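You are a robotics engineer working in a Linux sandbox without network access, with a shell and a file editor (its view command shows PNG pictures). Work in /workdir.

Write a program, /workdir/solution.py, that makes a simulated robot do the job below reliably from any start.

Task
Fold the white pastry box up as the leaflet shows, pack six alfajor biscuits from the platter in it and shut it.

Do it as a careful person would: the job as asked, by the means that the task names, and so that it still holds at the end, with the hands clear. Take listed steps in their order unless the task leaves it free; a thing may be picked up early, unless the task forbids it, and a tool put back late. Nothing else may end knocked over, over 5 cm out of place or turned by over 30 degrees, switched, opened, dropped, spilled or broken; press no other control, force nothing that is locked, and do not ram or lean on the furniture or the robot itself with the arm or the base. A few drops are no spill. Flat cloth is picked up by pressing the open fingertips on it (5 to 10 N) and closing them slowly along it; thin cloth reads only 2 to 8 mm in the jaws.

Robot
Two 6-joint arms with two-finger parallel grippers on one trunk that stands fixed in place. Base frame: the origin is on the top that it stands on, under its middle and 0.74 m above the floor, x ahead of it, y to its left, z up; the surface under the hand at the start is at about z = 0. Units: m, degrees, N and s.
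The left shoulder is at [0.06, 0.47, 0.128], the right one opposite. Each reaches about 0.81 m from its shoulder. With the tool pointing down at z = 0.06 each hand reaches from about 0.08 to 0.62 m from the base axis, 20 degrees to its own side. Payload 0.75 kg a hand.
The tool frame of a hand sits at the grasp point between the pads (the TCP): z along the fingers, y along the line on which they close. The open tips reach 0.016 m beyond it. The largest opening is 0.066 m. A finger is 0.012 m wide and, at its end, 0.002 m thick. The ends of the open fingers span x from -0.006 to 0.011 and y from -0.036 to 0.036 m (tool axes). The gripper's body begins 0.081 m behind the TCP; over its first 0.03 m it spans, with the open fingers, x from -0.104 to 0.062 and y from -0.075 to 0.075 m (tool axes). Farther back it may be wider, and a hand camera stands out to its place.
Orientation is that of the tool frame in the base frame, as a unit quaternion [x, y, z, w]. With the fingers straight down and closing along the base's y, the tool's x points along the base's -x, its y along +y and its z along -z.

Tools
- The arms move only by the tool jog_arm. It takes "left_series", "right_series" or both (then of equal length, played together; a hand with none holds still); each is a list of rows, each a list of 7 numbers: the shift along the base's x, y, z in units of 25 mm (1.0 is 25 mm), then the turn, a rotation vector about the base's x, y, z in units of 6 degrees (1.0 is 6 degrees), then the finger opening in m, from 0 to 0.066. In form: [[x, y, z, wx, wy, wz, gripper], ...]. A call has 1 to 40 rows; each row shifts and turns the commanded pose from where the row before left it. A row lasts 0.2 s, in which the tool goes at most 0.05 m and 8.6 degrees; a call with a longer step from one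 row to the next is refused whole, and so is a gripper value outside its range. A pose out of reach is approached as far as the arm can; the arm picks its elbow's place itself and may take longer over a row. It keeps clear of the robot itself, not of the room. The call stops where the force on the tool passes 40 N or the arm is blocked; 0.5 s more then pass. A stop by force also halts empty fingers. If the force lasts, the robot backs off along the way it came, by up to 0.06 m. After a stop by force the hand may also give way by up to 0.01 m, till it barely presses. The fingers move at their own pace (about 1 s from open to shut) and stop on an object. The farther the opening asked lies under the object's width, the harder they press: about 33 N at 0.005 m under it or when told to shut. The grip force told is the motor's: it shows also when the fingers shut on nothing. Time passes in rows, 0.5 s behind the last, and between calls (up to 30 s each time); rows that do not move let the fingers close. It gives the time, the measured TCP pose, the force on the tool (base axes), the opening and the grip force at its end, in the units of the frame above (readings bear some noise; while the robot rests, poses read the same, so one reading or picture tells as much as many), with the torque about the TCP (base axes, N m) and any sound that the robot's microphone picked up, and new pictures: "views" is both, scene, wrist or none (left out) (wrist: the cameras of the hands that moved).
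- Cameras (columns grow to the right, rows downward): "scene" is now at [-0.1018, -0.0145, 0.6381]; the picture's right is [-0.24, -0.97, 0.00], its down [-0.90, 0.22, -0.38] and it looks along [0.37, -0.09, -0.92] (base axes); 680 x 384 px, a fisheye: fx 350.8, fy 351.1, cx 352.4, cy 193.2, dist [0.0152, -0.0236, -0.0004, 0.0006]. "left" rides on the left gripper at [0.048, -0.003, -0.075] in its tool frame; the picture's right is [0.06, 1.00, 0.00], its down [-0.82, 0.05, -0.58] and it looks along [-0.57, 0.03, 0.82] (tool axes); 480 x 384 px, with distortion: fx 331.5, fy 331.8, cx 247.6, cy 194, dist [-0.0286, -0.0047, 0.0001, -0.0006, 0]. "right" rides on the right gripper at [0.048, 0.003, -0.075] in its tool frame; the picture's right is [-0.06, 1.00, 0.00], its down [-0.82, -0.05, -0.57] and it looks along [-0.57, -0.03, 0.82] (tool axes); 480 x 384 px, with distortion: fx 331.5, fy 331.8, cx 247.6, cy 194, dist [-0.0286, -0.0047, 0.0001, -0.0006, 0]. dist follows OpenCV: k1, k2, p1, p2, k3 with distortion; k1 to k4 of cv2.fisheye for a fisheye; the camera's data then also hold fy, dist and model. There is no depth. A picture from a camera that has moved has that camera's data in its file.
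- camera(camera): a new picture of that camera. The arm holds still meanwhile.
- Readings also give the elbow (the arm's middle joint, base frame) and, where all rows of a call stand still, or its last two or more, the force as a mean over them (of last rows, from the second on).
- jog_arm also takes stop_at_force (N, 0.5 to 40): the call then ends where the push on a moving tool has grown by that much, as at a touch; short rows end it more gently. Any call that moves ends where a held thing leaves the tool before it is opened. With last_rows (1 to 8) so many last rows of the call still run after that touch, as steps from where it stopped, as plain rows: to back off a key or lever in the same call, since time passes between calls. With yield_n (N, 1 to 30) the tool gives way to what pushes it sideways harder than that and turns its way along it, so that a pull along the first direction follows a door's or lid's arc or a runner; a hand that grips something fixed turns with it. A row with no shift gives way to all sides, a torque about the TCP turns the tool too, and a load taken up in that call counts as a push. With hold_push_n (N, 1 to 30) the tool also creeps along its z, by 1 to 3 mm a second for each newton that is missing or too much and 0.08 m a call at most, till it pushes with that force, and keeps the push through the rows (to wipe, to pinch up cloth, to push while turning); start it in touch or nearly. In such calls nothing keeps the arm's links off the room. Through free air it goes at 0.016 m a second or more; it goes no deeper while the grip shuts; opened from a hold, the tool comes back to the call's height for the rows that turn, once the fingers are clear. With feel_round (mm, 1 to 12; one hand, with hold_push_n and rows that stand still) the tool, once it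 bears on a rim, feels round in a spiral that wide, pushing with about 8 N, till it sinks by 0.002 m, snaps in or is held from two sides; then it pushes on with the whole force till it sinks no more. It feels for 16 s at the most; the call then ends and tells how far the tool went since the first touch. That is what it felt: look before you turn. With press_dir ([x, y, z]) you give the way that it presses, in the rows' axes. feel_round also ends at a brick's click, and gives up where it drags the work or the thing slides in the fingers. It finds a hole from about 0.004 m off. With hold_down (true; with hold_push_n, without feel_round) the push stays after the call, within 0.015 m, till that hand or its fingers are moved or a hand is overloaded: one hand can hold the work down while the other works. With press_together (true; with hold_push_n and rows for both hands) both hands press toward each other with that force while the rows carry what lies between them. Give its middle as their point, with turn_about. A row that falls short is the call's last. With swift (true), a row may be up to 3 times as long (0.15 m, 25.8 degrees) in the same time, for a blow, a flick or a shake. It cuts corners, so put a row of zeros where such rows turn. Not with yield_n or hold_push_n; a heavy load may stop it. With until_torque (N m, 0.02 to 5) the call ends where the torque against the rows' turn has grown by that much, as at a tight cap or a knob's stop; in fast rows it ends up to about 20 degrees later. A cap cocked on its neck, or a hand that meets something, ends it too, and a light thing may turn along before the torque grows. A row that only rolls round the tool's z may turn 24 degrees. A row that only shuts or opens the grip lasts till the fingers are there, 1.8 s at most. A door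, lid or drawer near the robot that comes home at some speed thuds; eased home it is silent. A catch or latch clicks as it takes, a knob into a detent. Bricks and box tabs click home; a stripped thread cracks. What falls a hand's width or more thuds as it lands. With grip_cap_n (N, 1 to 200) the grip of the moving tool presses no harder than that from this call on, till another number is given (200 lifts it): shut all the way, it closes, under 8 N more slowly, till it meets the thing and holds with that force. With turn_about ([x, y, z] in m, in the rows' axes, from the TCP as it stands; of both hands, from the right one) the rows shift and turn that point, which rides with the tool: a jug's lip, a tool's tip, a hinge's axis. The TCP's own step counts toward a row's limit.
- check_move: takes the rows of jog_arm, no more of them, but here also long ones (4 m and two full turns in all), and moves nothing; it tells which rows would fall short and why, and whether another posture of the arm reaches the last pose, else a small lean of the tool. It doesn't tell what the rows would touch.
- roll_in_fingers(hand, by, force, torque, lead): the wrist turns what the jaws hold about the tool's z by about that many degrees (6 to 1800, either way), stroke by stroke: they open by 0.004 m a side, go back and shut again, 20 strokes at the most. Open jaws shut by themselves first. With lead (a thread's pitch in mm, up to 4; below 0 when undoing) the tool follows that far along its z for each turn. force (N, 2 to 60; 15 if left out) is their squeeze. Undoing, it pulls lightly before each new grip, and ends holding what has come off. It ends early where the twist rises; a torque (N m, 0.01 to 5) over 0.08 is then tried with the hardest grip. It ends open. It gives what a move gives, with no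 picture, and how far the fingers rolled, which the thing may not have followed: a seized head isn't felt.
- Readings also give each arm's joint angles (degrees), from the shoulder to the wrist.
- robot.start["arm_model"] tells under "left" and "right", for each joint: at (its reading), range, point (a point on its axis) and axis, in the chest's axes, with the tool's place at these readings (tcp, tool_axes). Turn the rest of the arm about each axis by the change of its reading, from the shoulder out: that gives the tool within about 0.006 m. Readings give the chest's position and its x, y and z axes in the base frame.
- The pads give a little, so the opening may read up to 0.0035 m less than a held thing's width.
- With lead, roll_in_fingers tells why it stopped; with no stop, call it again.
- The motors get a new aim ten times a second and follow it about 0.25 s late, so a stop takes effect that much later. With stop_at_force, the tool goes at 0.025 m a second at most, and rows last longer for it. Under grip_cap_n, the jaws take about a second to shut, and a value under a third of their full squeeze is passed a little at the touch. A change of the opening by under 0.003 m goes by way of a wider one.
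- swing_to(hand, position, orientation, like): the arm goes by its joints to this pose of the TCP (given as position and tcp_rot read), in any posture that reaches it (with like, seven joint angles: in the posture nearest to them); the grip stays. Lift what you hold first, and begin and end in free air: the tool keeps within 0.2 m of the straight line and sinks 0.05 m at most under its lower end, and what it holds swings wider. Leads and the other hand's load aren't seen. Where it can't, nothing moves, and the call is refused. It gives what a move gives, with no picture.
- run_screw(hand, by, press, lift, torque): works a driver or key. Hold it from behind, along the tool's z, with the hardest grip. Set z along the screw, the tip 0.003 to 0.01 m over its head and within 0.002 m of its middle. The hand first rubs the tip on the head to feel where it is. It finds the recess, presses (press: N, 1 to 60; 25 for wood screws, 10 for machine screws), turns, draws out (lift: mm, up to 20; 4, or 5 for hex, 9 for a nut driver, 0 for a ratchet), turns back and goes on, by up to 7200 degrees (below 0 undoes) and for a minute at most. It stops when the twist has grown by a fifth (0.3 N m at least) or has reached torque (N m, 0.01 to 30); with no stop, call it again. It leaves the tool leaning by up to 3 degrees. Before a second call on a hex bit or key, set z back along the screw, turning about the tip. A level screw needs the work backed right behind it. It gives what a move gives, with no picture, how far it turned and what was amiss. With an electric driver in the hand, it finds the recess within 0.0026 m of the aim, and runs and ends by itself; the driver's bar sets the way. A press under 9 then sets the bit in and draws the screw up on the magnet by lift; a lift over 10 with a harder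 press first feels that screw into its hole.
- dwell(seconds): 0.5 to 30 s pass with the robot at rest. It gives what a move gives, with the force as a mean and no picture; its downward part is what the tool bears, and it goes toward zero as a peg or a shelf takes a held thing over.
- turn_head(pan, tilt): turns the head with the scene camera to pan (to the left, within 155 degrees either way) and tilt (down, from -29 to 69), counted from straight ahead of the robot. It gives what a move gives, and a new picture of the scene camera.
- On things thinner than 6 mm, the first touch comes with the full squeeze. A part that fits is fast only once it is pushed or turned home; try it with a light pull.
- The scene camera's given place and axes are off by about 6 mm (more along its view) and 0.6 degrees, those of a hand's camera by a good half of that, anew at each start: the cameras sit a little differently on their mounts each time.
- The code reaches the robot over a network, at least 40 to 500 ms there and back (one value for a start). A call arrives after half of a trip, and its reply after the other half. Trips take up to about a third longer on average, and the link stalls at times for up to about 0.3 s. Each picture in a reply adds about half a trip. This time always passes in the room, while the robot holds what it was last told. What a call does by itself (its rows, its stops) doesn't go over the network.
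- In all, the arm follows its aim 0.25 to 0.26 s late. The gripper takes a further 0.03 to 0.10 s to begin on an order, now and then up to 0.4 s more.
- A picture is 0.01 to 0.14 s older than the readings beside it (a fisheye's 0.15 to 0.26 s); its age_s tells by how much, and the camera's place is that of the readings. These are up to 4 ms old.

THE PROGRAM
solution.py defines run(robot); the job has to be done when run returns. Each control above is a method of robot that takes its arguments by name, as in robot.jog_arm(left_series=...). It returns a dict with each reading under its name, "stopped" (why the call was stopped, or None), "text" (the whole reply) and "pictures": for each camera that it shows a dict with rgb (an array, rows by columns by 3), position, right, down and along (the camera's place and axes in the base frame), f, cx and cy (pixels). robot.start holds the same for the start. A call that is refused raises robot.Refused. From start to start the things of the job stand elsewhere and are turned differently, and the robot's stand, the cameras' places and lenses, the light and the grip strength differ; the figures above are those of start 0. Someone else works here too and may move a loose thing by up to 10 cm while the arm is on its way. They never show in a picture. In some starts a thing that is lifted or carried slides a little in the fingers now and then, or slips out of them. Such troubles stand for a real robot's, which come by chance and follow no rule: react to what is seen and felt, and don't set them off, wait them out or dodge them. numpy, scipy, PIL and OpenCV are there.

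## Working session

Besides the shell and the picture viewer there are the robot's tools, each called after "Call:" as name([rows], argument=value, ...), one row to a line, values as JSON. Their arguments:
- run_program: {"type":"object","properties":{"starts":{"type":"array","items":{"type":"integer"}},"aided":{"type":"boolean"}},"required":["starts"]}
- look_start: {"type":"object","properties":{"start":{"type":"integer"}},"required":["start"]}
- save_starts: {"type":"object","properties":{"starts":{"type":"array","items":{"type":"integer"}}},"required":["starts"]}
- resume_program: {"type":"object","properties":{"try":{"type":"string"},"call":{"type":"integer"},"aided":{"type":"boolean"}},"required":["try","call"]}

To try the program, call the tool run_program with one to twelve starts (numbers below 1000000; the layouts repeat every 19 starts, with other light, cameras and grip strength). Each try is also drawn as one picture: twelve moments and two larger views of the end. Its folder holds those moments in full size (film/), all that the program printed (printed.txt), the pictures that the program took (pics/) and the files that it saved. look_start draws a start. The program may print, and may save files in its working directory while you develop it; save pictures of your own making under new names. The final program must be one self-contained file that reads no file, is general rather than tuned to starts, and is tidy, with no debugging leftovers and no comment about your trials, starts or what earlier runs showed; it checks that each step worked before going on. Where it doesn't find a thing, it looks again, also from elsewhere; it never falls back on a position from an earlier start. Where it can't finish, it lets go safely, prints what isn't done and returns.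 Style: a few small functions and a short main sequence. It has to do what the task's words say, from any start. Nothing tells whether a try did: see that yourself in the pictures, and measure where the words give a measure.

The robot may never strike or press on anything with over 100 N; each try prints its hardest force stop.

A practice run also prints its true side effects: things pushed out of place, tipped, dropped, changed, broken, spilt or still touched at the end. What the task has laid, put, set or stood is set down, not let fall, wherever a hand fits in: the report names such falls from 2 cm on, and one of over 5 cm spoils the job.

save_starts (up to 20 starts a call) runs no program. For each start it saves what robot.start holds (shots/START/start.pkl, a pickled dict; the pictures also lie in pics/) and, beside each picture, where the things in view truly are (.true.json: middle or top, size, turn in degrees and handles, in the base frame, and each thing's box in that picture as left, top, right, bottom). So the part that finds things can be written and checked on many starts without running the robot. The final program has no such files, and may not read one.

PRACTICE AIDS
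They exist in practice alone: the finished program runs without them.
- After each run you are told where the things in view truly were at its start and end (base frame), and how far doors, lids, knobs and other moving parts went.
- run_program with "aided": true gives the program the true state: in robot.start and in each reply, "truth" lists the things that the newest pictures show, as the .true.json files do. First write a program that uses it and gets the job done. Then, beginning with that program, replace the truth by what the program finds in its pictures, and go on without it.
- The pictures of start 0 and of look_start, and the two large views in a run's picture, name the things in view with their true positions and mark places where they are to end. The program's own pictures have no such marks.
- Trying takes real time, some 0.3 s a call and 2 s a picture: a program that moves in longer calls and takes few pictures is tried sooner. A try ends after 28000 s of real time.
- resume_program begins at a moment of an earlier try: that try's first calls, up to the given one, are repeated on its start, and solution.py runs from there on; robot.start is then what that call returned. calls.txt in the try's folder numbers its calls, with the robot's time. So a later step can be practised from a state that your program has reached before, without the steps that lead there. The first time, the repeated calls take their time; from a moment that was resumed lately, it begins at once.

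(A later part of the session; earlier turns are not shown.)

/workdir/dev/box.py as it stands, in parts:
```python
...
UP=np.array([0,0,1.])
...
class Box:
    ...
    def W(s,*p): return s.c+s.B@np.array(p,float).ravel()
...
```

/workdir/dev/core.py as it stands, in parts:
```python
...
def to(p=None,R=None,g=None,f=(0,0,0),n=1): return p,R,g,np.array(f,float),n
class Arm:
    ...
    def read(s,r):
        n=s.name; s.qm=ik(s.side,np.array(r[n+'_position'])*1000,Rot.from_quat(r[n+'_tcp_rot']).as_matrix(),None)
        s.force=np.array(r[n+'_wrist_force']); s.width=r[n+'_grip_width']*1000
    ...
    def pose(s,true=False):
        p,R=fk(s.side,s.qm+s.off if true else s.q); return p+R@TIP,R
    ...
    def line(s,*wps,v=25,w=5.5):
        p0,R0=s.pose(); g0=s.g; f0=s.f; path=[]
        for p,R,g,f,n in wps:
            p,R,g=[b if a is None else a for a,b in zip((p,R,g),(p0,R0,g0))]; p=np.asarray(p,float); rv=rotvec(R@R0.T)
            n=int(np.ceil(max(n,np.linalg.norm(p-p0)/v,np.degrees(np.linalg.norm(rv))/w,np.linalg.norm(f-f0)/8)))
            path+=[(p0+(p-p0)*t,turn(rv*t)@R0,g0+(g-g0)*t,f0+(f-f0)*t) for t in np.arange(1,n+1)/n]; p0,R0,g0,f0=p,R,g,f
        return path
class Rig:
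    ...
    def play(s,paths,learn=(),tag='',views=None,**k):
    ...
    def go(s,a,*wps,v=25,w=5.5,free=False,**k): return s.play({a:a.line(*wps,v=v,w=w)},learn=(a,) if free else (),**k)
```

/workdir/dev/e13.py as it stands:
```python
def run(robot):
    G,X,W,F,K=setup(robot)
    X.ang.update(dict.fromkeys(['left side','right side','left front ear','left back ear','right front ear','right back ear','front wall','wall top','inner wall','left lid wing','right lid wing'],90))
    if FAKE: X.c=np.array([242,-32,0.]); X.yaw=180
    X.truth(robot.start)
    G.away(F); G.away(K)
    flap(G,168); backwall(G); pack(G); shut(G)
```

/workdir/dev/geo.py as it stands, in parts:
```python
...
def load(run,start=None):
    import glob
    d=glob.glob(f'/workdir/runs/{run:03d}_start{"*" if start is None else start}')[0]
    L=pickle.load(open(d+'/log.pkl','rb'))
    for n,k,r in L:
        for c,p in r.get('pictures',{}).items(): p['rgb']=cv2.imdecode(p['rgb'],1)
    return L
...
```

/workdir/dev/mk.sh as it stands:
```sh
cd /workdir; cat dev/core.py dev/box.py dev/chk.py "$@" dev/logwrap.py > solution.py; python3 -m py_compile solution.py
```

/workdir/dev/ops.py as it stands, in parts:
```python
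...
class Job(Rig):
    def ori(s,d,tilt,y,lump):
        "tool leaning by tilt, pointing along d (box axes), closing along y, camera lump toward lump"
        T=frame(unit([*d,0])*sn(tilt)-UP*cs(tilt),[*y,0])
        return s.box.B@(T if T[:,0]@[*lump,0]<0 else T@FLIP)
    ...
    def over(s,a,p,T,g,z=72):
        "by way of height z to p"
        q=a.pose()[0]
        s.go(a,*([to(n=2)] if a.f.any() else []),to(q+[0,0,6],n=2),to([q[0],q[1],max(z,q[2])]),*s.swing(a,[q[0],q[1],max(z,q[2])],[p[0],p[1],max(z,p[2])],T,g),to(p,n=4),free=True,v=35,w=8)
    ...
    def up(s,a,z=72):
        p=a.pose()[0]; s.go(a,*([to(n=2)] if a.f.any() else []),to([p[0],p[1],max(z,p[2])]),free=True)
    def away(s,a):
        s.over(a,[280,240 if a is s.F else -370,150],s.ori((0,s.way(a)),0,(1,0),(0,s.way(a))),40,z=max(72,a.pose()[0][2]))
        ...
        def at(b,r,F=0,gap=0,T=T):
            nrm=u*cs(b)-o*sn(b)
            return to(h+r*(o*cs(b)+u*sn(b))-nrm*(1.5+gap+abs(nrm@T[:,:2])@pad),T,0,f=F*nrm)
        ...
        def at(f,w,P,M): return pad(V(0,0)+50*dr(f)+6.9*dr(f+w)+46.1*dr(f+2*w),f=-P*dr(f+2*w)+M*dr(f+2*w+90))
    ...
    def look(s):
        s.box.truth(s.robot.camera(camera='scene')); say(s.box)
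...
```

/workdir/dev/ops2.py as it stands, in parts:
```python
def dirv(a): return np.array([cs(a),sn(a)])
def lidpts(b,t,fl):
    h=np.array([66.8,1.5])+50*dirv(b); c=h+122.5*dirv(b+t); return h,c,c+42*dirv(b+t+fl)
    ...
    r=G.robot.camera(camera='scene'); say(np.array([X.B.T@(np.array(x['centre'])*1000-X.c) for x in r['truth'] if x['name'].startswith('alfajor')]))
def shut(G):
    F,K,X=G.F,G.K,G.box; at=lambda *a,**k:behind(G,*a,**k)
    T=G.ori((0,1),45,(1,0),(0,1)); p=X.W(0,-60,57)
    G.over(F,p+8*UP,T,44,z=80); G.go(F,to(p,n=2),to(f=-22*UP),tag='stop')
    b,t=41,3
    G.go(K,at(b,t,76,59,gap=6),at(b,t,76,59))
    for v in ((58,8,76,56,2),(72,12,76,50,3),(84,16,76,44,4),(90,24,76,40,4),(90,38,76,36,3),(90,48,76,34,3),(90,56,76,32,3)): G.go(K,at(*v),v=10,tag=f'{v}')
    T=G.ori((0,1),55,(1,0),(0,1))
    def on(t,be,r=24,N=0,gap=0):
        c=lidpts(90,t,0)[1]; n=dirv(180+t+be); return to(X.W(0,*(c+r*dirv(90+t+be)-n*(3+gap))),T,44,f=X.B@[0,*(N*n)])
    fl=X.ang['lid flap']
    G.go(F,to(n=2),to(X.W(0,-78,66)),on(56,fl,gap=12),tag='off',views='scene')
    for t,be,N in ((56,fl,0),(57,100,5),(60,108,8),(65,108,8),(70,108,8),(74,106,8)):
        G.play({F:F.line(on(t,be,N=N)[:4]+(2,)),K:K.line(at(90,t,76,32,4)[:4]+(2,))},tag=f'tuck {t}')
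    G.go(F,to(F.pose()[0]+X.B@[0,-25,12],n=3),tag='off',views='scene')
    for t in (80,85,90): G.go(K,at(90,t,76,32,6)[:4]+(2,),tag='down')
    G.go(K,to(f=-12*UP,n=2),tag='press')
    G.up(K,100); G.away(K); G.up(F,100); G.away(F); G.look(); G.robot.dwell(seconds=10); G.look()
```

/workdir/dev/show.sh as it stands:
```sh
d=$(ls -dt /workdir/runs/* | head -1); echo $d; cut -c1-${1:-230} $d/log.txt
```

Call:
resume_program(try="032_start12", call=176, aided=true)

```text
start 12: the program ran to its end; ended at 763 s after 108 calls; force stops 0; side effects: none; picture: runs/039_start12/film.png
truly, at the start (base frame, m): white pastry box middle [0.25, -0.077, 0.002], turned 174.0 degrees; alfajor biscuit middle [0.224, 0.169, 0.017], turned 106.0 degrees; white pastry box inside top [0.25, -0.078, 0.003], turned 174.0 degrees; alfajor biscuit middle [0.141, 0.234, 0.017], turned -104.0 degrees; alfajor biscuit middle [0.149, 0.161, 0.017], turned -154.0 degrees; alfajor biscuit middle [0.298, 0.177, 0.017], turned 6.0 degrees; alfajor biscuit middle [0.291, 0.25, 0.017], turned 56.0 degrees; alfajor biscuit middle [0.216, 0.242, 0.017], turned 156.0 degrees; white pastry box left lid wing middle [0.334, -0.268, 0.002], turned to 0.0 degrees (shut 90.0, open 0.0); white pastry box lid flap middle [0.223, -0.336, 0.002], turned to 0.0 degrees (shut 90.0, open 0.0); white pastry box lid middle [0.232, -0.254, 0.002], turned to -0.0 degrees (shut 90.0, open 0.0); platter middle [0.22, 0.206, 0.006], turned 96.0 degrees; white pastry box left back ear middle [0.354, -0.179, 0.002], turned to 0.0 degrees (shut 90.0, open 0.0); white pastry box back wall middle [0.241, -0.168, 0.002], turned to -0.0 degrees (shut 90.0, open 0.0); white pastry box right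 lid wing middle [0.129, -0.246, 0.002], turned to 0.0 degrees (shut 90.0, open 0.0); white pastry box left side middle [0.364, -0.089, 0.002], turned to -0.0 degrees (shut 90.0, open 0.0)
truly, at the end (base frame, m): white pastry box middle [0.242, -0.028, 0.002], turned 180.0 degrees; alfajor biscuit middle [0.296, -0.058, 0.012], turned 106.0 degrees; white pastry box inside top [0.242, -0.029, 0.003], turned 180.0 degrees; alfajor biscuit middle [0.188, -0.057, 0.012], turned -103.0 degrees; alfajor biscuit middle [0.295, -0.005, 0.012], turned -153.0 degrees; alfajor biscuit middle [0.187, -0.006, 0.012], turned 7.0 degrees; alfajor biscuit middle [0.243, -0.057, 0.012], turned 85.0 degrees; alfajor biscuit middle [0.244, -0.005, 0.012], turned -174.0 degrees; platter middle [0.22, 0.206, 0.006], turned 96.0 degrees; white pastry box wall top middle [0.242, 0.036, 0.052], turned to 79.8 degrees (shut 90.0, open 0.0); white pastry box front wall middle [0.242, 0.039, 0.027], turned to 89.5 degrees (shut 90.0, open 0.0); white pastry box inner wall middle [0.242, 0.032, 0.028], turned to 99.2 degrees (shut 90.0, open 0.0); white pastry box lid middle [0.242, -0.109, 0.1], turned to 53.2 degrees (shut 90.0, open 0.0); white pastry box left lid wing middle [0.326, -0.091, 0.098], turned to 91.6 degrees (shut 90.0, open 0.0); white pastry box lid flap middle [0.242, -0.074, 0.154], turned to 91.6 degrees (shut 90.0, open 0.0); white pastry box back wall middle [0.242, -0.11, 0.021], turned to 51.7 degrees (shut 90.0, open 0.0)
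truly, parts that move: white pastry box left lid wing turns from 90 (shut) to 0 (open) degrees: 0 at the start, 0 to 92 on the way, 91.6 at the end; white pastry box lid flap turns from 90 (shut) to 0 (open) degrees: 0 at the start, 0 to 172 on the way, 91.6 at the end; white pastry box lid turns from 90 (shut) to 0 (open) degrees: -0 at the start, -0.1 to 92.8 on the way, 53.2 at the end; white pastry box left back ear turns from 90 (shut) to 0 (open) degrees: 0 at the start, 0 to 90 on the way, 90 at the end; white pastry box back wall turns from 90 (shut) to 0 (open) degrees: -0 at the start, -0.1 to 90.5 on the way, 51.7 at the end; white pastry box right lid wing turns from 90 (shut) to 0 (open) degrees: 0 at the start, 0 to 91.6 on the way, 91.5 at the end; white pastry box left side turns from 90 (shut) to 0 (open) degrees: -0 at the start, -0 to 89.5 on the way, 89.5 at the end; white pastry box wall top turns from 90 (shut) to 0 (open) degrees: 79.8 at the start, 79.8 to 79.8 on the way, 79.8 at the end
```

```bash
cd /workdir; bash dev/show.sh 170 | grep -v '!!' | sed -n '/^4[0-9] /,$p'
```

```text
40 t602  l [241 -25  72] e [-0.5  0.7 -0.6] F [-1  1 -6] g 0.0  | 
[[224. 169.]
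 [141. 234.]
 [149. 161.]
 [298. 177.]
 [291. 250.]
 [216. 242.]]
42 t608  l [224 169  42] e [ 0.7 -0.9  2.5] F [ 1 -2  5] g 58.0  | BW=40
43 t609 at l [224 169  14] e [ 1.2 -0.4  0.6] F [ 0 -3  4] g 58.0  | 
44 t610 grip l [224 169  14] e [-0.1  2.9 -2.1] F [-2  4  1] g 48.0  | 
0.1
45 t615  l [295 -57  34] e [-0.5  0.1 -1.4] F [ 3 -5  4] g 40.3  | 
46 t616 in l [295 -57  13] e [-0.3  0.2 -1. ] F [ 2 -4  3] g 40.3  | 
47 t618 out l [285 -57  68] e [-0.2  0.6 -2.1] F [ 0  2 -6] g 46.2  | 
48 t624  l [141 234  42] e [ 0.4 -0.   1.7] F [ 1 -1  5] g 58.3  | 
49 t625 at l [141 234  14] e [-0.5  0.7  0.8] F [ 1 -2  5] g 58.3  | 
50 t627 grip l [141 234  14] e [-0.7  1.2 -2.2] F [0 2 2] g 41.8  | 
0.0
51 t632  l [187 -57  34] e [ 0.2  0.4 -2.2] F [ 2 -5  5] g 40.0  | 
52 t634 in l [187 -57  12] e [-1.1 -0.6 -0.1] F [ 2 -5  4] g 40.0  | 
53 t636 out l [197 -57  68] e [ 0.1  0.7 -1.6] F [-1  4 -6] g 46.2  | 
54 t640  l [149 161  42] e [ 1.  -0.7  0.6] F [ 1 -2  4] g 58.0  | 
55 t642 at l [149 161  14] e [ 0.4 -0.   1.3] F [ 0 -2  5] g 58.0  | 
56 t644 grip l [149 161  14] e [-0.3  1.4 -2.1] F [0 2 3] g 40.6  | 
1.2
57 t648  l [295  -7  34] e [-0.3 -0.4 -1.6] F [ 2 -4  4] g 40.3  | BW=39
58 t649 in l [295  -7  13] e [-0.7  0.8 -0.4] F [ 1 -3  5] g 40.3  | 
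59 t652 out l [285  -7  68] e [ 0.2  0.1 -3.2] F [ 0  2 -6] g 46.5  | B 243 -30 180
60 t656  l [298 177  42] e [ 0.3 -0.3  0.8] F [ 2 -2  5] g 58.3  | 
61 t657 at l [298 177  14] e [ 0.8 -0.4  0.6] F [ 1 -3  4] g 58.3  | 
62 t658 grip l [298 177  14] e [-0.3  1.1 -2.7] F [ 3 -3  3] g 48.4  | 
0.1
63 t662  l [189  -7  35] e [-0.  -0.6 -0.8] F [ 2 -4  4] g 40.3  | B 243 -30 179
64 t664 in l [189  -7  13] e [-1.6  0.1 -1.5] F [ 0 -1  4] g 40.3  | 
65 t666 out l [199  -7  68] e [ 1.1  1.1 -1.9] F [-1  1 -6] g 46.5  | B 243 -30 180
66 t670  l [291 250  42] e [0.7 0.2 1.8] F [ 1 -1  4] g 58.3  | B 243 -30 179
67 t672 at l [291 250  14] e [ 1.   0.6 -0.2] F [ 3 -1  4] g 58.3  | 
68 t673 grip l [291 250  14] e [ 0.9  1.2 -1.9] F [ 3 -3  3] g 47.4  | 
0.0
69 t678  l [243 -57  31] e [-0.4 -0.2 -1.3] F [ 2 -5  4] g 40.0  | B 243 -29 180
70 t680 in l [243 -57  10] e [-0.9 -0.1 -0. ] F [ 2 -5  3] g 40.0  | 
71 t682 out l [243 -57  65] e [-2.  -0.2 -2.6] F [ 0  2 -6] g 45.9  | B 243 -29 179
72 t687  l [216 242  42] e [ 1.  -0.9  1.6] F [ 0 -2  5] g 58.0  | 
73 t689 at l [216 242  14] e [0.3 0.8 0.1] F [ 0 -2  5] g 58.0  | 
74 t690 grip l [216 242  14] e [ 0.   1.3 -1.4] F [-1  2  5] g 40.6  | 
4.1
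75 t695  l [243  -6  32] e [-0.4 -0.4 -0.6] F [ 1 -5  4] g 40.6  | B 243 -29 180
76 t696 in l [243  -6  10] e [-0.3  0.  -0.6] F [ 1 -4  4] g 40.6  | 
77 t699 out l [243  -6  66] e [-1.6 -0.2 -1.9] F [-1  1 -6] g 46.5  | 
78 t700  l [243  -6  66] e [-0.7 -0.5  0.4] F [ 3 -6 -3] g 43.7  | 
[[-54.   30.2  12. ]
 [ 54.   29.3  12. ]
 [-52.  -22.8  12. ]
 [ 55.  -20.7  12. ]
 [ -1.   29.2  12. ]
 [ -2.  -22.8  12. ]]
80 t706  l [243  31  65] e [0.  0.4 0.3] F [ 3 -2  4] g 43.7  | 
81 t708 stop l [243  31  57] e [ 0.3 -0.4  0.9] F [ 3 -1 24] g 43.7  | 
82 t710  r [ 243 -193   83] e [-0.5 -0.4 -0.1] F [ 1 -1 -6] g 0.0  | BW=45
83 t711 (58, 8, 76, 56, 2) r [ 243 -156  112] e [-0.1  0.1  0.9] F [ 2 -1 -6] g 0.0  | BW=63 L=3
84 t713 (72, 12, 76, 50, 3) r [ 243 -122  124] e [-0.8  0.5  0.3] F [-4 -8  1] g 0.0  | L=5
85 t715 (84, 16, 76, 44, 4) r [243 -91 127] e [ 0.1  1.  -0.6] F [-5 -7 -1] g 0.0  | L=6
86 t716 (90, 24, 76, 40, 4) r [243 -68 122] e [ 0.4 -0.  -1.5] F [-3 -8  1] g 0.0  | tilt1 L=23
87 t718 (90, 38, 76, 36, 3) r [243 -52 114] e [ 0.7 -0.9 -1.7] F [ -4 -10   0] g 0.0  | tilt0 L=37
88 t719 (90, 48, 76, 34, 3) r [243 -41 105] e [ 0.7 -0.6 -2.1] F [-3 -9 -1] g 0.0  | L=47
89 t720 (90, 56, 76, 32, 3) r [243 -35  97] e [ 0.7 -0.4 -2.8] F [ -4 -10  -1] g 0.0  | L=56
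90 t722 off l [243  32 108] e [-0.7  1.  -0.8] F [ 5 -9 -2] g 43.7  | B 242 -29 180 BW=90
91 t724 tuck 56 l [243  22 101] e [-0.9  1.4 -1.4] F [-3  9  2] g 43.7 
91 t724 tuck 56 r [242 -34  97] e [ 0.6  0.2 -4. ] F [3 2 3] g 0.0  | B 242 -28 180 L=57
92 t725 tuck 57 l [243  20  97] e [-0.9 -0.1 -1.7] F [-3 10  3] g 43.7 
92 t725 tuck 57 r [242 -33  96] e [-0.3 -0.2 -3.7] F [-4 -9  0] g 0.0  | L=58 LF=101
93 t727 tuck 60 l [243  19  90] e [-1.7 -1.4 -1.5] F [0 4 2] g 43.7 
93 t727 tuck 60 r [242 -31  93] e [-0.2 -0.3 -3.3] F [-3 -9  2] g 0.0  | L=61 LF=115
94 t728 tuck 65 l [242  22  80] e [-1.5 -2.1 -0.3] F [ 1 -1  4] g 44.0 
94 t728 tuck 65 r [242 -28  87] e [ 0.1 -0.5 -3. ] F [ -4 -11   4] g 0.0  | L=65 LF=118
95 t729 tuck 70 l [242  24  70] e [-1.9 -2.5  0.5] F [1 0 2] g 44.0 
95 t729 tuck 70 r [242 -25  81] e [-0.4 -0.6 -2.5] F [-3 -9  5] g 0.0  | L=70 LF=120
96 t731 tuck 74 l [242  26  61] e [-2.5 -3.1  1.9] F [ 0 -1  4] g 43.7 
96 t731 tuck 74 r [242 -22  76] e [-0.4 -0.9 -3.2] F [-2 -8  3] g 0.0  | L=75 LF=123
97 t732 off l [242  51  73] e [-0.7 -0.4 -0.6] F [ 4 -8 -4] g 43.7  | LF=99
98 t734 down r [242 -20  68] e [-1.1 -1.1 -5. ] F [2 2 6] g 0.0  | L=83 LF=96
99 t735 down r [242 -19  62] e [-1.3 -1.6 -6. ] F [2 2 6] g 0.0  | L=88 LF=92
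100 t736 down r [242 -18  55] e [-1.8 -1.9 -5.1] F [1 0 8] g 0.0  | L=93 LF=91
101 t738 press r [242 -18  55] e [-1.9 -2.  -5.4] F [ 3  2 10] g 0.0  | 
102 t739  r [242 -18 100] e [-0.2  1.3 -1.7] F [ 0  0 -5] g 0.0  | B 242 -27 180 L=68 LF=92
103 t745  r [ 280 -370  150] e [-0.4  0.6  1.3] F [ 1  2 -6] g 40.0  | B 242 -28 180 LS=90 RS=90
104 t746  l [242  51 100] e [ 1.4  2.  -1.9] F [ 1  1 -6] g 43.7  | 
105 t751  l [280 240 150] e [-0.4 -2.1  2.6] F [ 1  0 -6] g 39.7  | BW=52 L=53
   B 242 -28 180.0 FW=89.5 WT=79.8 IW=99.2 BW=52 L=53.2 LF=91.6 LS=89.5 LFE=89.6 LBE=90.0 LLW=91.6 RS=89.5 RFE=89.6 RBE=89.3 RLW=91.5
   B 242 -28 180.0 FW=89.5 WT=79.8 IW=99.2 BW=52 L=53.2 LF=91.6 LS=89.5 LFE=89.6 LBE=90.0 LLW=91.6 RS=89.5 RFE=89.6 RBE=89.3 RLW=91.5
```

```bash
cd /workdir; python3 - <<'E'
s=open('dev/ops2.py').read()
s=s.replace("fl-28*u","fl-8*u")
s=s.replace("G.go(F,to(n=2),to(X.W(0,-78,66)),on(56,fl,gap=12),tag='off',views='scene')","G.go(F,to(n=2),to(X.W(0,-95,70)),to(X.W(0,-100,125),T),on(56,fl,r=32,gap=10),tag='off',views='scene')")
s=s.replace("for t,be,N in ((56,fl,0),(57,100,5),(60,108,8),(65,108,8),(70,108,8),(74,106,8)):\n        G.play({F:F.line(on(t,be,N=N)","for t,be,N,r in ((56,fl,0,32),(56,68,2,31),(56,85,3,29),(58,100,4,27),(64,102,4,26),(70,102,4,25),(74,100,4,24)):\n        G.play({F:F.line(on(t,be,r=r,N=N)")
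s=s.replace("K:K.line(at(90,t,76,32,4)","K:K.line(at(90,t,76,32,2)").replace("for t in (80,85,90): G.go(K,at(90,t,76,32,6)[:4]+(2,),tag='down')","for t in (80,85,90): G.go(K,at(90,t,76,32,4)[:4]+(2,),tag='down')")
s=s.replace("    G.up(K,100); G.away(K); G.up(F,100)","    G.up(K,100); G.look(); G.away(K); G.up(F,100)")
open('dev/ops2.py','w').write(s)
E
sed -i 's/flap(G,168); backwall(G); pack(G); shut(G)/flap(G,98); backwall(G); shut(G)/' dev/e13.py; bash dev/mk.sh dev/ops.py dev/ops2.py dev/e13.py; python3 dev/fake.py | tail -7
```

```text
   !! l left back ear 10@1/6   << 5 t17 hold l [ 242 -187    3] e [ -6.5  
   !! l left back ear 10@0/4   << 8 t24 push 20 r [ 242 -299    4] e [ 4.5
   !! l left back ear 10@0/5   << 10 t28 rel r [ 242 -309   28] e [ 1.2 -0
   !! l left back ear 10@0/7, l reach 15@6/7   << 17 t41  l [ 242 -187   72] e [ 5.9 -4.4 
   !! l reach 14@1/15   << 18 t45  l [242 -26  10] e [ -3.3   5.8 -
   !! r table 17@12/14   << 29 t67 in r [ 242 -227   25] e [6.2 2.6 
   B 242 -32 180.0 FW=90 WT=90 IW=90 LF=49.206 LS=90 LFE=90 LBE=90 LLW=90 RS=90 RFE=90 RBE=90 RLW=90 time 129.1999999999999
```

Call:
resume_program(try="032_start12", call=176, aided=true)

```text
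start 12: the program ran to its end; ended at 664 s after 71 calls; force stops 0; side effects: none; picture: runs/040_start12/film.png
truly, at the start (base frame, m): white pastry box middle [0.25, -0.077, 0.002], turned 174.0 degrees; alfajor biscuit middle [0.224, 0.169, 0.017], turned 106.0 degrees; white pastry box inside top [0.25, -0.078, 0.003], turned 174.0 degrees; alfajor biscuit middle [0.141, 0.234, 0.017], turned -104.0 degrees; alfajor biscuit middle [0.149, 0.161, 0.017], turned -154.0 degrees; alfajor biscuit middle [0.298, 0.177, 0.017], turned 6.0 degrees; alfajor biscuit middle [0.291, 0.25, 0.017], turned 56.0 degrees; alfajor biscuit middle [0.216, 0.242, 0.017], turned 156.0 degrees; white pastry box left lid wing middle [0.334, -0.268, 0.002], turned to 0.0 degrees (shut 90.0, open 0.0); white pastry box lid flap middle [0.223, -0.336, 0.002], turned to 0.0 degrees (shut 90.0, open 0.0); white pastry box lid middle [0.232, -0.254, 0.002], turned to -0.0 degrees (shut 90.0, open 0.0); platter middle [0.22, 0.206, 0.006], turned 96.0 degrees; white pastry box left back ear middle [0.354, -0.179, 0.002], turned to 0.0 degrees (shut 90.0, open 0.0); white pastry box back wall middle [0.241, -0.168, 0.002], turned to -0.0 degrees (shut 90.0, open 0.0); white pastry box right lid wing middle [0.129, -0.246, 0.002], turned to 0.0 degrees (shut 90.0, open 0.0); white pastry box left side middle [0.364, -0.089, 0.002], turned to -0.0 degrees (shut 90.0, open 0.0)
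truly, at the end (base frame, m): white pastry box middle [0.228, -0.079, 0.002], turned -179.0 degrees; alfajor biscuit middle [0.224, 0.169, 0.017], turned 106.0 degrees; white pastry box inside top [0.228, -0.081, 0.003], turned -179.0 degrees; alfajor biscuit middle [0.141, 0.234, 0.017], turned -104.0 degrees; alfajor biscuit middle [0.149, 0.161, 0.017], turned -154.0 degrees; alfajor biscuit middle [0.298, 0.177, 0.017], turned 6.0 degrees; alfajor biscuit middle [0.291, 0.25, 0.017], turned 56.0 degrees; alfajor biscuit middle [0.216, 0.242, 0.017], turned 156.0 degrees; platter middle [0.22, 0.206, 0.006], turned 96.0 degrees; white pastry box lid middle [0.229, -0.164, 0.101], turned to 50.7 degrees (shut 90.0, open 0.0); white pastry box left lid wing middle [0.312, -0.144, 0.1], turned to 91.8 degrees (shut 90.0, open 0.0); white pastry box lid flap middle [0.228, -0.137, 0.176], turned to 32.1 degrees (shut 90.0, open 0.0); white pastry box back wall middle [0.229, -0.161, 0.021], turned to 51.4 degrees (shut 90.0, open 0.0); white pastry box left back ear middle [0.29, -0.142, 0.027], turned to 88.3 degrees (shut 90.0, open 0.0); white pastry box right lid wing middle [0.144, -0.146, 0.1], turned to 91.4 degrees (shut 90.0, open 0.0); white pastry box wall top middle [0.227, -0.016, 0.052], turned to 79.9 degrees (shut 90.0, open 0.0)
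truly, parts that move: white pastry box left lid wing turns from 90 (shut) to 0 (open) degrees: 0 at the start, 0 to 92 on the way, 91.8 at the end; white pastry box lid flap turns from 90 (shut) to 0 (open) degrees: 0 at the start, 0 to 97.7 on the way, 32.1 at the end; white pastry box lid turns from 90 (shut) to 0 (open) degrees: -0 at the start, -0 to 88.4 on the way, 50.7 at the end; white pastry box left back ear turns from 90 (shut) to 0 (open) degrees: 0 at the start, 0 to 89.7 on the way, 88.3 at the end; white pastry box back wall turns from 90 (shut) to 0 (open) degrees: -0 at the start, -0.1 to 90.5 on the way, 51.4 at the end; white pastry box right lid wing turns from 90 (shut) to 0 (open) degrees: 0 at the start, 0 to 91.6 on the way, 91.4 at the end; white pastry box left side turns from 90 (shut) to 0 (open) degrees: -0 at the start, -0 to 89 on the way, 89 at the end; white pastry box wall top turns from 90 (shut) to 0 (open) degrees: 79.8 at the start, 79.8 to 79.9 on the way, 79.9 at the end
```

```bash
cd /workdir; bash dev/show.sh 170 | grep -v '!!' | grep -v '|  *$' | sed -n '/^1[3-9] /,$p'
```

```text
13 t543 90 r [ 241 -276   34] e [ 0.5 -0.7 -1.3] F [-5 -8  1] g 0.0  | B 241 -32 180 LF=88
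14 t544 98 r [ 241 -271   35] e [ 0.5  0.2 -0.9] F [-5 -7  2] g 0.0  | LF=98
15 t547 back r [ 241 -299   18] e [ 0.9  0.8 -0. ] F [1 0 6] g 0.0  | LF=53
16 t548  r [ 241 -299   72] e [ 2.4 -0.3 -0.4] F [ 0  0 -6] g 0.0  | LF=49
17 t551  l [ 242 -187   72] e [-1.3  1.  -3.7] F [-1  3 -5] g 0.0  | B 242 -33 180
18 t555  l [242 -27  10] e [ 0.9 -0.2  2.6] F [ 1 -3  4] g 0.0  | IW=99
19 t557 hold l [242 -27   3] e [0.9 0.6 1. ] F [ 4 -8 24] g 0.0  | RS=89
20 t560  r [ 242 -305   39] e [-0.8 -0.4 -0. ] F [ 1 -1  4] g 26.0  | B 241 -33 180
21 t561  r [ 242 -285   17] e [-1.1 -0.5 -0.5] F [ 2 -1  4] g 26.0  | BW=1
22 t563 grip r [ 242 -285   17] e [-1.9 -0.1 -2.2] F [-4 -1  0] g 1.9  | LF=48
23 t565 lift 0.25 r [ 242 -275   63] e [-0.5 -0.6 -2.1] F [ 1 -2 -9] g 1.9  | BW=10 L=8 LF=45
24 t567 lift 0.5 r [ 241 -254  105] e [ 1.9 -0.5 -0.9] F [-2 -6 -4] g 1.9  | BW=22 L=12 LF=43
25 t569 lift 0.75 r [ 241 -223  141] e [ 2.7 -1.4 -0.7] F [-1 -9 -3] g 1.9  | BW=35 L=13
26 t571 lift 1 r [ 241 -183  167] e [ 3.1 -2.   0.1] F [ -1 -11   0] g 1.9  | B 241 -32 180 BW=49 L=14 LF=42
27 t574 down r [ 240 -260   94] e [ 1.7 -0.4  1.2] F [6 4 2] g 1.9  | BW=24 L=3 LF=48
28 t576 off r [ 240 -268  125] e [-0.1  1.1 -0.8] F [ 0  1 -6] g 26.4  | LF=49
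29 t580 in r [ 241 -226   28] e [ 0.5 -0.4  1.8] F [-1 -2 -3] g 0.0  | BW=25 L=2 LF=48
30 t582 (33, 6, 64, 56, 2) r [ 241 -202   58] e [-0.8  0.1  0.5] F [ 2 -3 -7] g 0.0  | BW=36 L=5
31 t584 (45, 9, 62, 58, 2) r [ 241 -173   85] e [-0.1  1.   0.2] F [ 0 -1 -7] g 0.0  | BW=47 L=8
32 t585 (58, 10, 62, 55, 3) r [ 241 -152  100] e [ 0.5  0.6 -0. ] F [ 1 -2 -7] g 0.0  | BW=60
34 t588 (84, 12, 62, 50, 5) r [ 241 -101  113] e [-0.3  1.1 -0.9] F [-3 -7  0] g 0.0  | BW=87
35 t590 (90, 12, 62, 50, 6) r [241 -89 113] e [-0.2  1.4 -1.5] F [-2 -8 -1] g 0.0  | BW=90 L=12
36 t591 (75, 10, 62, 50) r [ 241 -122  111] e [-0.9  0.8 -2. ] F [ 4  6 -3] g 0.0  | L=5
37 t593 (60, 7, 62, 54) r [ 241 -153  100] e [ 0.   0.9 -0.9] F [ 6  6 -3] g 0.0  | BW=63 L=3
38 t594 (45, 3, 62, 58) r [ 241 -180   79] e [-0.3  0.7 -1.3] F [0 1 4] g 0.0  | BW=47 L=2
39 t596 (36, 0, 62, 58) r [ 241 -203   54] e [-0.3  0.8 -0.3] F [0 1 4] g 0.0  | BW=39 L=1
42 t606 stop l [241  28  57] e [-0.1 -0.1  0.6] F [ 1  1 23] g 44.3  | BW=41
43 t608  r [ 241 -196   83] e [-0.   0.5 -1. ] F [ 2 -1 -8] g 0.0  | BW=45
44 t610 (58, 8, 76, 56, 2) r [ 241 -159  112] e [0.  0.3 0.3] F [ 1 -2 -7] g 0.0  | tilt1 L=2
45 t611 (72, 12, 76, 50, 3) r [ 241 -125  124] e [ 0.   2.  -0.6] F [-4 -7  0] g 0.0  | L=4
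46 t613 (84, 16, 76, 44, 4) r [241 -94 127] e [-0.1  1.4 -0.9] F [-5 -7 -1] g 0.0  | L=5
47 t614 (90, 24, 76, 40, 4) r [241 -71 122] e [ 1.1  0.6 -1.5] F [-4 -8  0] g 0.0  | L=22 LFE=91 RFE=91
48 t616 (90, 38, 76, 36, 3) r [241 -55 114] e [ 1.1  0.5 -2.5] F [-4 -9  0] g 0.0  | L=38 LFE=90 RFE=90
49 t617 (90, 48, 76, 34, 3) r [241 -44 105] e [ 1.4 -0.3 -2.7] F [-3 -9  0] g 0.0  | L=48
50 t618 (90, 56, 76, 32, 3) r [241 -38  97] e [ 1.2 -0.6 -3.1] F [-2 -9  0] g 0.0  | L=56
51 t621 off l [241  37 125] e [ 0.1  1.9 -1.8] F [-4  8  0] g 44.6  | B 239 -27 180 tilt0 BW=90 L=55
52 t623 tuck 56 l [240  39 115] e [1.7 0.1 1.9] F [ 1 -3  5] g 44.3 
52 t623 tuck 56 r [239 -33  97] e [-0.3  0.  -3.4] F [-3 -8  0] g 0.0  | B 239 -25 179 L=56 LF=52
53 t624 tuck 56 l [240  38 105] e [ 0.7  0.1 -1.2] F [1 0 4] g 44.6 
53 t624 tuck 56 r [239 -30  97] e [-0.7  0.4 -3.6] F [-4 -8  1] g 0.0  | B 238 -27 180 L=59 LF=61
54 t626 tuck 56 l [239  28  99] e [-0.3  0.3 -1.6] F [-3  8  3] g 44.6 
54 t626 tuck 56 r [238 -33  97] e [-1.4  0.6 -3.6] F [ 5  9 -2] g 0.0  | B 236 -38 179 L=61 LF=62
55 t627 tuck 58 l [237  12  93] e [-0.7  0.9 -1.8] F [-3 10  3] g 44.6 
55 t627 tuck 58 r [236 -42  95] e [-0.5  0.4 -2.9] F [ 4  8 -1] g 0.0  | B 234 -54 179 L=64 LF=65
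56 t628 tuck 64 l [235  -1  81] e [-1.1  0.8 -0.4] F [-3 10  4] g 44.6 
56 t628 tuck 64 r [234 -54  88] e [-0.9  0.4 -2.6] F [4 9 0] g 0.0  | B 232 -69 180 L=68 LF=64
57 t630 tuck 70 l [232 -14  69] e [-0.7  0.2 -0.1] F [-3  9  3] g 44.6 
57 t630 tuck 70 r [232 -66  81] e [-0.7  0.6 -2.5] F [ 5  8 -1] g 0.0  | B 230 -84 179 L=74 LF=62
58 t631 tuck 74 l [231 -27  62] e [-1.6  0.   0.7] F [-3  9  3] g 44.6 
58 t631 tuck 74 r [230 -78  76] e [-0.3  0.8 -2.5] F [4 8 0] g 0.0  | B 229 -98 180 L=77 LF=59
59 t632 off l [231  -2  74] e [-0.7 -1.1 -0.1] F [  3 -10  -5] g 44.6  | B 229 -99 180 LF=49
60 t634 down r [229 -91  68] e [-1.4  0.4 -2. ] F [5 8 0] g 0.0  | B 228 -107 180 L=81
61 t635 down r [228 -99  62] e [-0.7  1.  -0.8] F [4 9 2] g 0.0  | B 228 -109 180 L=85 LF=44
62 t636 down r [ 228 -100   55] e [-0.9  1.9  2.6] F [ 0  1 13] g 0.0  | L=87 LF=24
63 t638 press r [ 228 -100   55] e [-1.   1.6  1.2] F [ 0  1 15] g 0.0  | BW=89 L=88 LF=13
64 t640  r [ 228 -100  100] e [ 0.9  1.1 -2. ] F [ 0  1 -6] g 0.0  | B 228 -91 180 L=63 LF=32
   B 228 -90 180.0 FW=89.5 WT=79.9 IW=99.2 BW=89.3 L=62.3 LF=32.0 LS=88.7 LFE=89.6 LBE=89.7 LLW=91.9 RS=88.7 RFE=89.6 RBE=88.9 RLW=91.5
66 t645  r [ 280 -370  150] e [-0.2  0.1  1.6] F [ 1  1 -6] g 40.0  | B 228 -79 181 L=62
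68 t652  l [280 240 150] e [ 0.8 -0.3  1.5] F [ 1  0 -6] g 40.6  | BW=51 L=51 LBE=88 RLW=91
   B 228 -79 180.9 FW=89.5 WT=79.9 IW=99.2 BW=51.4 L=50.7 LF=32.1 LS=89.0 LFE=89.6 LBE=88.3 LLW=91.8 RS=89.0 RFE=89.6 RBE=88.9 RLW=91.4
   B 228 -79 180.9 FW=89.5 WT=79.9 IW=99.2 BW=51.4 L=50.7 LF=32.1 LS=89.0 LFE=89.6 LBE=88.3 LLW=91.8 RS=89.0 RFE=89.6 RBE=88.9 RLW=91.4
```

```bash
cd /workdir; python3 - <<'E'
s=open('dev/ops2.py').read()
a=s.index('def shut')
s=s[:a]+'''def shut(G):
    F,K,X=G.F,G.K,G.box; c0=X.c.copy(); B0=X.B; W=lambda *p:c0+B0@np.array(p,float)
    def at(b,t,s,tilt,N=0,gap=0):
        h=lidpts(b,t,0)[0]; n=dirv(max(107-tilt,b+t)+90); p=h+s*dirv(b+t)-n*(1.5+gap+(2 if b+t+tilt<180 else 0))+33*dirv(-tilt)
        return to(W(0,*p),G.ori((0,-1),tilt,(0,1),(-1,0)),66,f=B0@[0,*(N*n)])
    def both(t,N=2):
        low=np.array([68.5,42]); h=lidpts(90,t,0)[0]+1.5*dirv(t); d=dirv(90+t); k=(low-h)@d; s=k+np.sqrt(k*k+66**2-(low-h)@(low-h)); v=h+s*d-low
        tilt=np.degrees(np.arctan2(v[1],-v[0]))
        return to(W(0,*(low+v/2)),G.ori((0,-1),tilt,(0,1),(-1,0)),66,f=B0@[0,*(N*dirv(180+t))],n=2)
    T=G.ori((0,1),45,(1,0),(0,1)); p=W(0,-60,57)
    G.over(F,p+8*UP,T,44,z=80); G.go(F,to(p,n=2),to(f=-22*UP),tag='stop')
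    b,t=41,3
    G.go(K,at(b,t,66,59,gap=10)[:4]+(4,),at(b,t,62,59))
    for v in ((58,8,62,59,2),(72,12,62,59,3),(84,16,62,56,4),(90,24,61,52,4),(90,38,61,47,3),(90,48,60,42,3)): G.go(K,at(*v),v=10,tag=f'{v}')
    G.go(K,both(55),tag='both')
    T=G.ori((0,1),55,(1,0),(0,1))
    def on(t,be,r=24,N=0,gap=0):
        c=lidpts(90,t,0)[1]; n=dirv(180+t+be); return to(W(0,*(c+r*dirv(90+t+be)-n*(3+gap))),T,44,f=B0@[0,*(N*n)],n=2)
    fl=X.ang['lid flap']
    G.go(F,to(n=2),to(W(0,-95,70)),to(W(0,-100,125),T),on(55,fl,r=32,gap=10),tag='off',views='scene')
    for t,be,N,r in ((55,fl,0,32),(55,68,2,31),(55,85,4,29),(58,100,5,27),(64,102,5,26),(70,102,5,25),(74,100,5,24)):
        G.play({F:F.line(on(t,be,r=r,N=N)),K:K.line(both(t))},tag=f'tuck {t}')
    G.go(F,to(F.pose()[0]+B0@[0,-25,12],n=3),tag='off',views='scene')
    for t in (80,85,91): G.go(K,both(t,5),tag='down')
    G.go(K,to(n=3),tag='press')
    G.up(K,100); G.look(); G.away(K); G.up(F,100); G.away(F); G.look(); G.robot.dwell(seconds=10); G.look()
'''
open('dev/ops2.py','w').write(s)
E
bash dev/mk.sh dev/ops.py dev/ops2.py dev/e13.py; python3 dev/fake.py | tail -4
```

```text
   !! l left back ear 10@0/7, l reach 15@6/7   << 17 t41  l [ 242 -187   72] e [ 5.9 -4.4 
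   !! l reach 14@1/15   << 18 t45  l [242 -26  10] e [ -3.3   5.8 -
   !! r table 17@12/14   << 29 t67 in r [ 242 -227   25] e [6.2 2.6 
   B 242 -32 180.0 FW=90 WT=90 IW=90 LF=49.206 LS=90 LFE=90 LBE=90 LLW=90 RS=90 RFE=90 RBE=90 RLW=90 time 129.39999999999992
```

Call:
resume_program(try="032_start12", call=176, aided=true)

```text
start 12: the program ran to its end; ended at 665 s after 71 calls; force stops 0; side effects: none; picture: runs/041_start12/film.png
truly, at the start (base frame, m): white pastry box middle [0.25, -0.077, 0.002], turned 174.0 degrees; alfajor biscuit middle [0.224, 0.169, 0.017], turned 106.0 degrees; white pastry box inside top [0.25, -0.078, 0.003], turned 174.0 degrees; alfajor biscuit middle [0.141, 0.234, 0.017], turned -104.0 degrees; alfajor biscuit middle [0.149, 0.161, 0.017], turned -154.0 degrees; alfajor biscuit middle [0.298, 0.177, 0.017], turned 6.0 degrees; alfajor biscuit middle [0.291, 0.25, 0.017], turned 56.0 degrees; alfajor biscuit middle [0.216, 0.242, 0.017], turned 156.0 degrees; white pastry box left lid wing middle [0.334, -0.268, 0.002], turned to 0.0 degrees (shut 90.0, open 0.0); white pastry box lid flap middle [0.223, -0.336, 0.002], turned to 0.0 degrees (shut 90.0, open 0.0); white pastry box lid middle [0.232, -0.254, 0.002], turned to -0.0 degrees (shut 90.0, open 0.0); platter middle [0.22, 0.206, 0.006], turned 96.0 degrees; white pastry box left back ear middle [0.354, -0.179, 0.002], turned to 0.0 degrees (shut 90.0, open 0.0); white pastry box back wall middle [0.241, -0.168, 0.002], turned to -0.0 degrees (shut 90.0, open 0.0); white pastry box right lid wing middle [0.129, -0.246, 0.002], turned to 0.0 degrees (shut 90.0, open 0.0); white pastry box left side middle [0.364, -0.089, 0.002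], turned to -0.0 degrees (shut 90.0, open 0.0)
truly, at the end (base frame, m): white pastry box middle [0.238, -0.026, 0.002], turned 180.0 degrees; alfajor biscuit middle [0.224, 0.169, 0.017], turned 106.0 degrees; alfajor biscuit middle [0.141, 0.234, 0.017], turned -104.0 degrees; alfajor biscuit middle [0.149, 0.161, 0.017], turned -154.0 degrees; alfajor biscuit middle [0.298, 0.177, 0.017], turned 6.0 degrees; alfajor biscuit middle [0.291, 0.25, 0.017], turned 56.0 degrees; alfajor biscuit middle [0.216, 0.242, 0.017], turned 156.0 degrees; platter middle [0.22, 0.206, 0.006], turned 96.0 degrees; white pastry box wall top middle [0.238, 0.038, 0.052], turned to 79.7 degrees (shut 90.0, open 0.0); white pastry box front wall middle [0.238, 0.041, 0.027], turned to 89.5 degrees (shut 90.0, open 0.0); white pastry box inner wall middle [0.238, 0.034, 0.028], turned to 99.4 degrees (shut 90.0, open 0.0); white pastry box lid flap middle [0.238, 0.03, 0.025], turned to 85.4 degrees (shut 90.0, open 0.0); white pastry box lid middle [0.238, -0.032, 0.049], turned to 94.4 degrees (shut 90.0, open 0.0); white pastry box left side middle [0.327, -0.026, 0.027], turned to 89.7 degrees (shut 90.0, open 0.0); white pastry box left lid wing middle [0.322, -0.031, 0.03], turned to 91.9 degrees (shut 90.0, open 0.0); white pastry box back wall middle [0.237, -0.093, 0.027], turned to 88.3 degrees (shut 90.0, open 0.0)
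truly, parts that move: white pastry box left lid wing turns from 90 (shut) to 0 (open) degrees: 0 at the start, 0 to 92 on the way, 91.9 at the end; white pastry box lid flap turns from 90 (shut) to 0 (open) degrees: 0 at the start, 0 to 106.6 on the way, 85.4 at the end; white pastry box lid turns from 90 (shut) to 0 (open) degrees: -0 at the start, -0 to 94.4 on the way, 94.4 at the end; white pastry box left back ear turns from 90 (shut) to 0 (open) degrees: 0 at the start, 0 to 93.8 on the way, 89.9 at the end; white pastry box back wall turns from 90 (shut) to 0 (open) degrees: -0 at the start, -0.1 to 90.6 on the way, 88.3 at the end; white pastry box right lid wing turns from 90 (shut) to 0 (open) degrees: 0 at the start, 0 to 91.6 on the way, 91.5 at the end; white pastry box left side turns from 90 (shut) to 0 (open) degrees: -0 at the start, -0 to 89.7 on the way, 89.7 at the end; white pastry box wall top turns from 90 (shut) to 0 (open) degrees: 79.8 at the start, 79.7 to 79.8 on the way, 79.7 at the end
```

```bash
cd /workdir; bash dev/show.sh 170 | grep -v '!!' | sed -n '/^4[2-9] /,$p'
```

```text
42 t606 stop l [241  30  57] e [-0.3  0.5  0.6] F [ 0  3 22] g 44.6  | BW=41
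43 t608  r [ 241 -199   47] e [-0.3  0.3  0.1] F [ 0 -1 -7] g 65.4  | BW=47
44 t610 (58, 8, 62, 59, 2) r [ 241 -169   71] e [-0.5  1.1  0.1] F [ 1 -1 -8] g 65.4  | tilt1 BW=62 L=1
45 t612 (72, 12, 62, 59, 3) r [ 241 -139   82] e [-0.4  1.5  1.6] F [-4 -6  3] g 65.4  | BW=76 L=3 LFE=91 RFE=91
46 t614 (84, 16, 62, 56, 4) r [ 241 -113   86] e [ 0.4  1.3 -0.3] F [-4 -6  1] g 65.4  | B 241 -31 180 BW=90 L=5 LFE=90 RFE=90
47 t615 (90, 24, 61, 52, 4) r [241 -96  83] e [ 0.8  0.7 -0.6] F [-3 -9  2] g 65.4  | L=22
48 t616 (90, 38, 61, 47, 3) r [241 -85  78] e [ 1.   0.8 -1.3] F [-3 -9  2] g 65.4  | L=37
49 t617 (90, 48, 60, 42, 3) r [241 -78  71] e [ 1.3  0.4 -1. ] F [-2 -8  3] g 65.4  | B 240 -31 180 tilt0 L=49
50 t619 both r [241 -74  64] e [ 1.9  0.  -0.5] F [ -1 -12   8] g 66.0  | B 240 -30 180 BW=91 L=55 LBE=92
51 t622 off l [241  38 126] e [-0.7  1.3 -1.6] F [-4  8  0] g 44.6  | B 239 -27 180 LBE=94 RBE=94
52 t623 tuck 55 l [241  35 116] e [0.2 0.1 0.5] F [ 2 -2  5] g 44.6 
52 t623 tuck 55 r [241 -74  64] e [ 0.7  1.5 -1.1] F [-4 -3  2] g 65.7  | LF=56 LBE=92 RBE=92
53 t624 tuck 55 l [241  31 107] e [ 0.1  0.4 -0. ] F [2 1 4] g 44.6 
53 t624 tuck 55 r [241 -74  64] e [ 0.9  1.3 -1.4] F [-4 -4  0] g 65.7  | B 239 -28 180 BW=90 L=56 LF=69 LBE=90 RBE=90
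54 t626 tuck 55 l [241  24 101] e [-0.2  1.2 -3. ] F [-5 11  2] g 44.3 
54 t626 tuck 55 r [241 -74  64] e [-0.1  0.5 -3.1] F [4 3 2] g 66.0  | L=58 LF=84
55 t627 tuck 58 l [241  20  93] e [-0.2  0.9 -2. ] F [-4 14  3] g 44.6 
55 t627 tuck 58 r [241 -73  63] e [ 0.3 -0.4 -3. ] F [ -6 -12   2] g 65.7  | B 239 -29 179 BW=88 L=62 LF=97
56 t628 tuck 64 l [241  22  81] e [ 0.7 -0.4 -0.6] F [2 1 4] g 44.6 
56 t628 tuck 64 r [241 -71  60] e [ 1.5 -0.3 -1.8] F [ -6 -11   2] g 65.4  | B 240 -29 180 BW=89 L=66 LF=106
57 t630 tuck 70 l [241  25  69] e [ 0.1 -0.5 -0. ] F [1 2 4] g 44.6 
57 t630 tuck 70 r [241 -70  58] e [ 1.5 -0.6 -1.2] F [ -4 -12   2] g 65.4  | B 239 -29 180 L=72
58 t631 tuck 74 l [241  26  62] e [ 0.  -1.  -0.6] F [2 0 2] g 44.6 
58 t631 tuck 74 r [241 -69  56] e [ 1.8 -0.6 -0.9] F [ -3 -11   3] g 65.4  | BW=90 L=75 LF=107
59 t633 off l [241  51  74] e [-0.8 -0.4 -0.2] F [  5 -10  -4] g 44.6  | L=76 LF=98
60 t634 down r [241 -68  53] e [ 1.3 -0.1 -4.3] F [-3 -9  2] g 65.4  | B 238 -27 180 BW=88 L=86 LF=93
61 t636 down r [241 -67  50] e [ 0.9 -0.9 -3.2] F [ -3 -10   2] g 65.4  | BW=89 L=90 LF=90
62 t637 down r [241 -66  47] e [ 1.2 -0.2 -1.9] F [ -3 -10   5] g 65.4  | BW=91 L=92 LF=88 LBE=92 RBE=92
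63 t638 press r [241 -66  47] e [ 0.8  1.8 -1. ] F [ 0  0 -4] g 65.7  | B 238 -26 180 BW=88 L=94 LF=86 LBE=90 RBE=90
64 t640  r [241 -66 100] e [ 0.6  1.4 -2. ] F [ 0  0 -5] g 65.7  | LF=85
   B 238 -26 179.6 FW=89.5 WT=79.7 IW=99.4 BW=88.3 L=94.4 LF=85.4 LS=88.7 LFE=89.6 LBE=89.9 LLW=91.9 RS=88.7 RFE=89.6 RBE=89.5 RLW=91.5
66 t646  r [ 280 -370  150] e [ 0.7 -0.5  1.5] F [5 4 1] g 39.7  | 
67 t648  l [241  51 100] e [-0.6 -0.3 -1.7] F [-1  1 -6] g 44.6  | 
68 t653  l [280 240 150] e [ 0.2 -0.5  2.2] F [ 2  0 -5] g 40.6  | 
   B 238 -26 180.0 FW=89.5 WT=79.7 IW=99.4 BW=88.3 L=94.4 LF=85.4 LS=88.7 LFE=89.6 LBE=89.9 LLW=91.9 RS=88.7 RFE=89.6 RBE=89.5 RLW=91.5
   B 238 -26 180.0 FW=89.5 WT=79.7 IW=99.4 BW=88.3 L=94.4 LF=85.4 LS=88.7 LFE=89.6 LBE=89.9 LLW=91.9 RS=88.7 RFE=89.6 RBE=89.5 RLW=91.5
```

```bash
cd /workdir; python3 -c "
import sys; sys.path.insert(0,'dev')
import geo
L=geo.load(41)
for i in range(58,66): print(i,[l for l in L[i][2]['text'].split('\n') if 'sound' in l or 'heard' in l], list(L[i][2].keys())[-6:])
L=geo.load(32); print(L[6][2]['text'][:1500]); print(L[6][2].keys())
"
```

```text
58 [] ["right joints allow a turn about the tool's z of", 'chest position', 'chest axes', 'head pan, tilt', 'truth', 'pictures']
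59 [] ["right joints allow a turn about the tool's z of", 'chest position', 'chest axes', 'head pan, tilt', 'truth', 'pictures']
60 [] ["right joints allow a turn about the tool's z of", 'chest position', 'chest axes', 'head pan, tilt', 'truth', 'pictures']
61 [] ["right joints allow a turn about the tool's z of", 'chest position', 'chest axes', 'head pan, tilt', 'truth', 'pictures']
62 [] ["right joints allow a turn about the tool's z of", 'chest position', 'chest axes', 'head pan, tilt', 'truth', 'pictures']
63 [] ["right joints allow a turn about the tool's z of", 'chest position', 'chest axes', 'head pan, tilt', 'truth', 'pictures']
64 [] ["right joints allow a turn about the tool's z of", 'chest position', 'chest axes', 'head pan, tilt', 'truth', 'pictures']
65 [] ['stopped', 'text', 'taken', 'truth', 'pictures']
time: 356.6
left_position: [0.2532, -0.075, 0.0669]
left_tcp_rot: [0.739, 0.666, -0.066, 0.075]
left_wrist_force: [6.0, -16.0, 30.9]
left_wrist_torque: [0.28, 0.08, -0.02]
left_grip_width: 0.0
left_grip_force: 21.1
left_joint angles: [69.1, 42.0, 0.0, 57.4, 4.2, 70.0, -28.0]
left_elbow: [0.1469, 0.2412, 0.311]
right_position: [0.2811, -0.3665, 0.1663]
right_tcp_rot: [-0.703, 0.711, -0.011, -0.005]
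right_wrist_force: [-3.4, -2.2, -0.4]
right_wrist_torque: [0.01, 0.07, 0.01]
right_grip_width: 0.04
right_grip_force: 0.1
right_joint angles: [26.2, -20.3, 0.0, 122.7, -1.4, 77.8, -62.9]
right_elbow: [0.017, -0.4908, 0.43]
left joints allow a turn about the tool's z of: [140.0, -200.0]
right joints allow a turn about the tool's z of: [230.0, -110.0]
chest position: [-0.0, -0.0, 0.128]
chest axes: [[1.0, 0.0, 0.0002], [0.0, 1.0, -0.0001], [-0.0002, 0.0001, 1.0]]
head pan, tilt: [-19.9, 66.0]
heard: click, click
dict_keys(['stopped', 'text', 'time', 'left_position', 'left_tcp_rot', 'left_wrist_force', 'left_wrist_torque', 'left_grip_width', 'left_grip_force', 'left_joint angles', 'left_elbow', 'right_position', 'right_tcp_rot', 'right_wrist_force', 'right_wrist_torque', 'right_grip_width', 'right_grip_force', 'right_joint angles', 'right_elbow', "left joints allow a turn about the tool's z of", "right joints allow a turn about the tool's z of", 'chest position', 'chest axes', 'head pan, tilt', 'heard', 'truth', 'pictures'])
```

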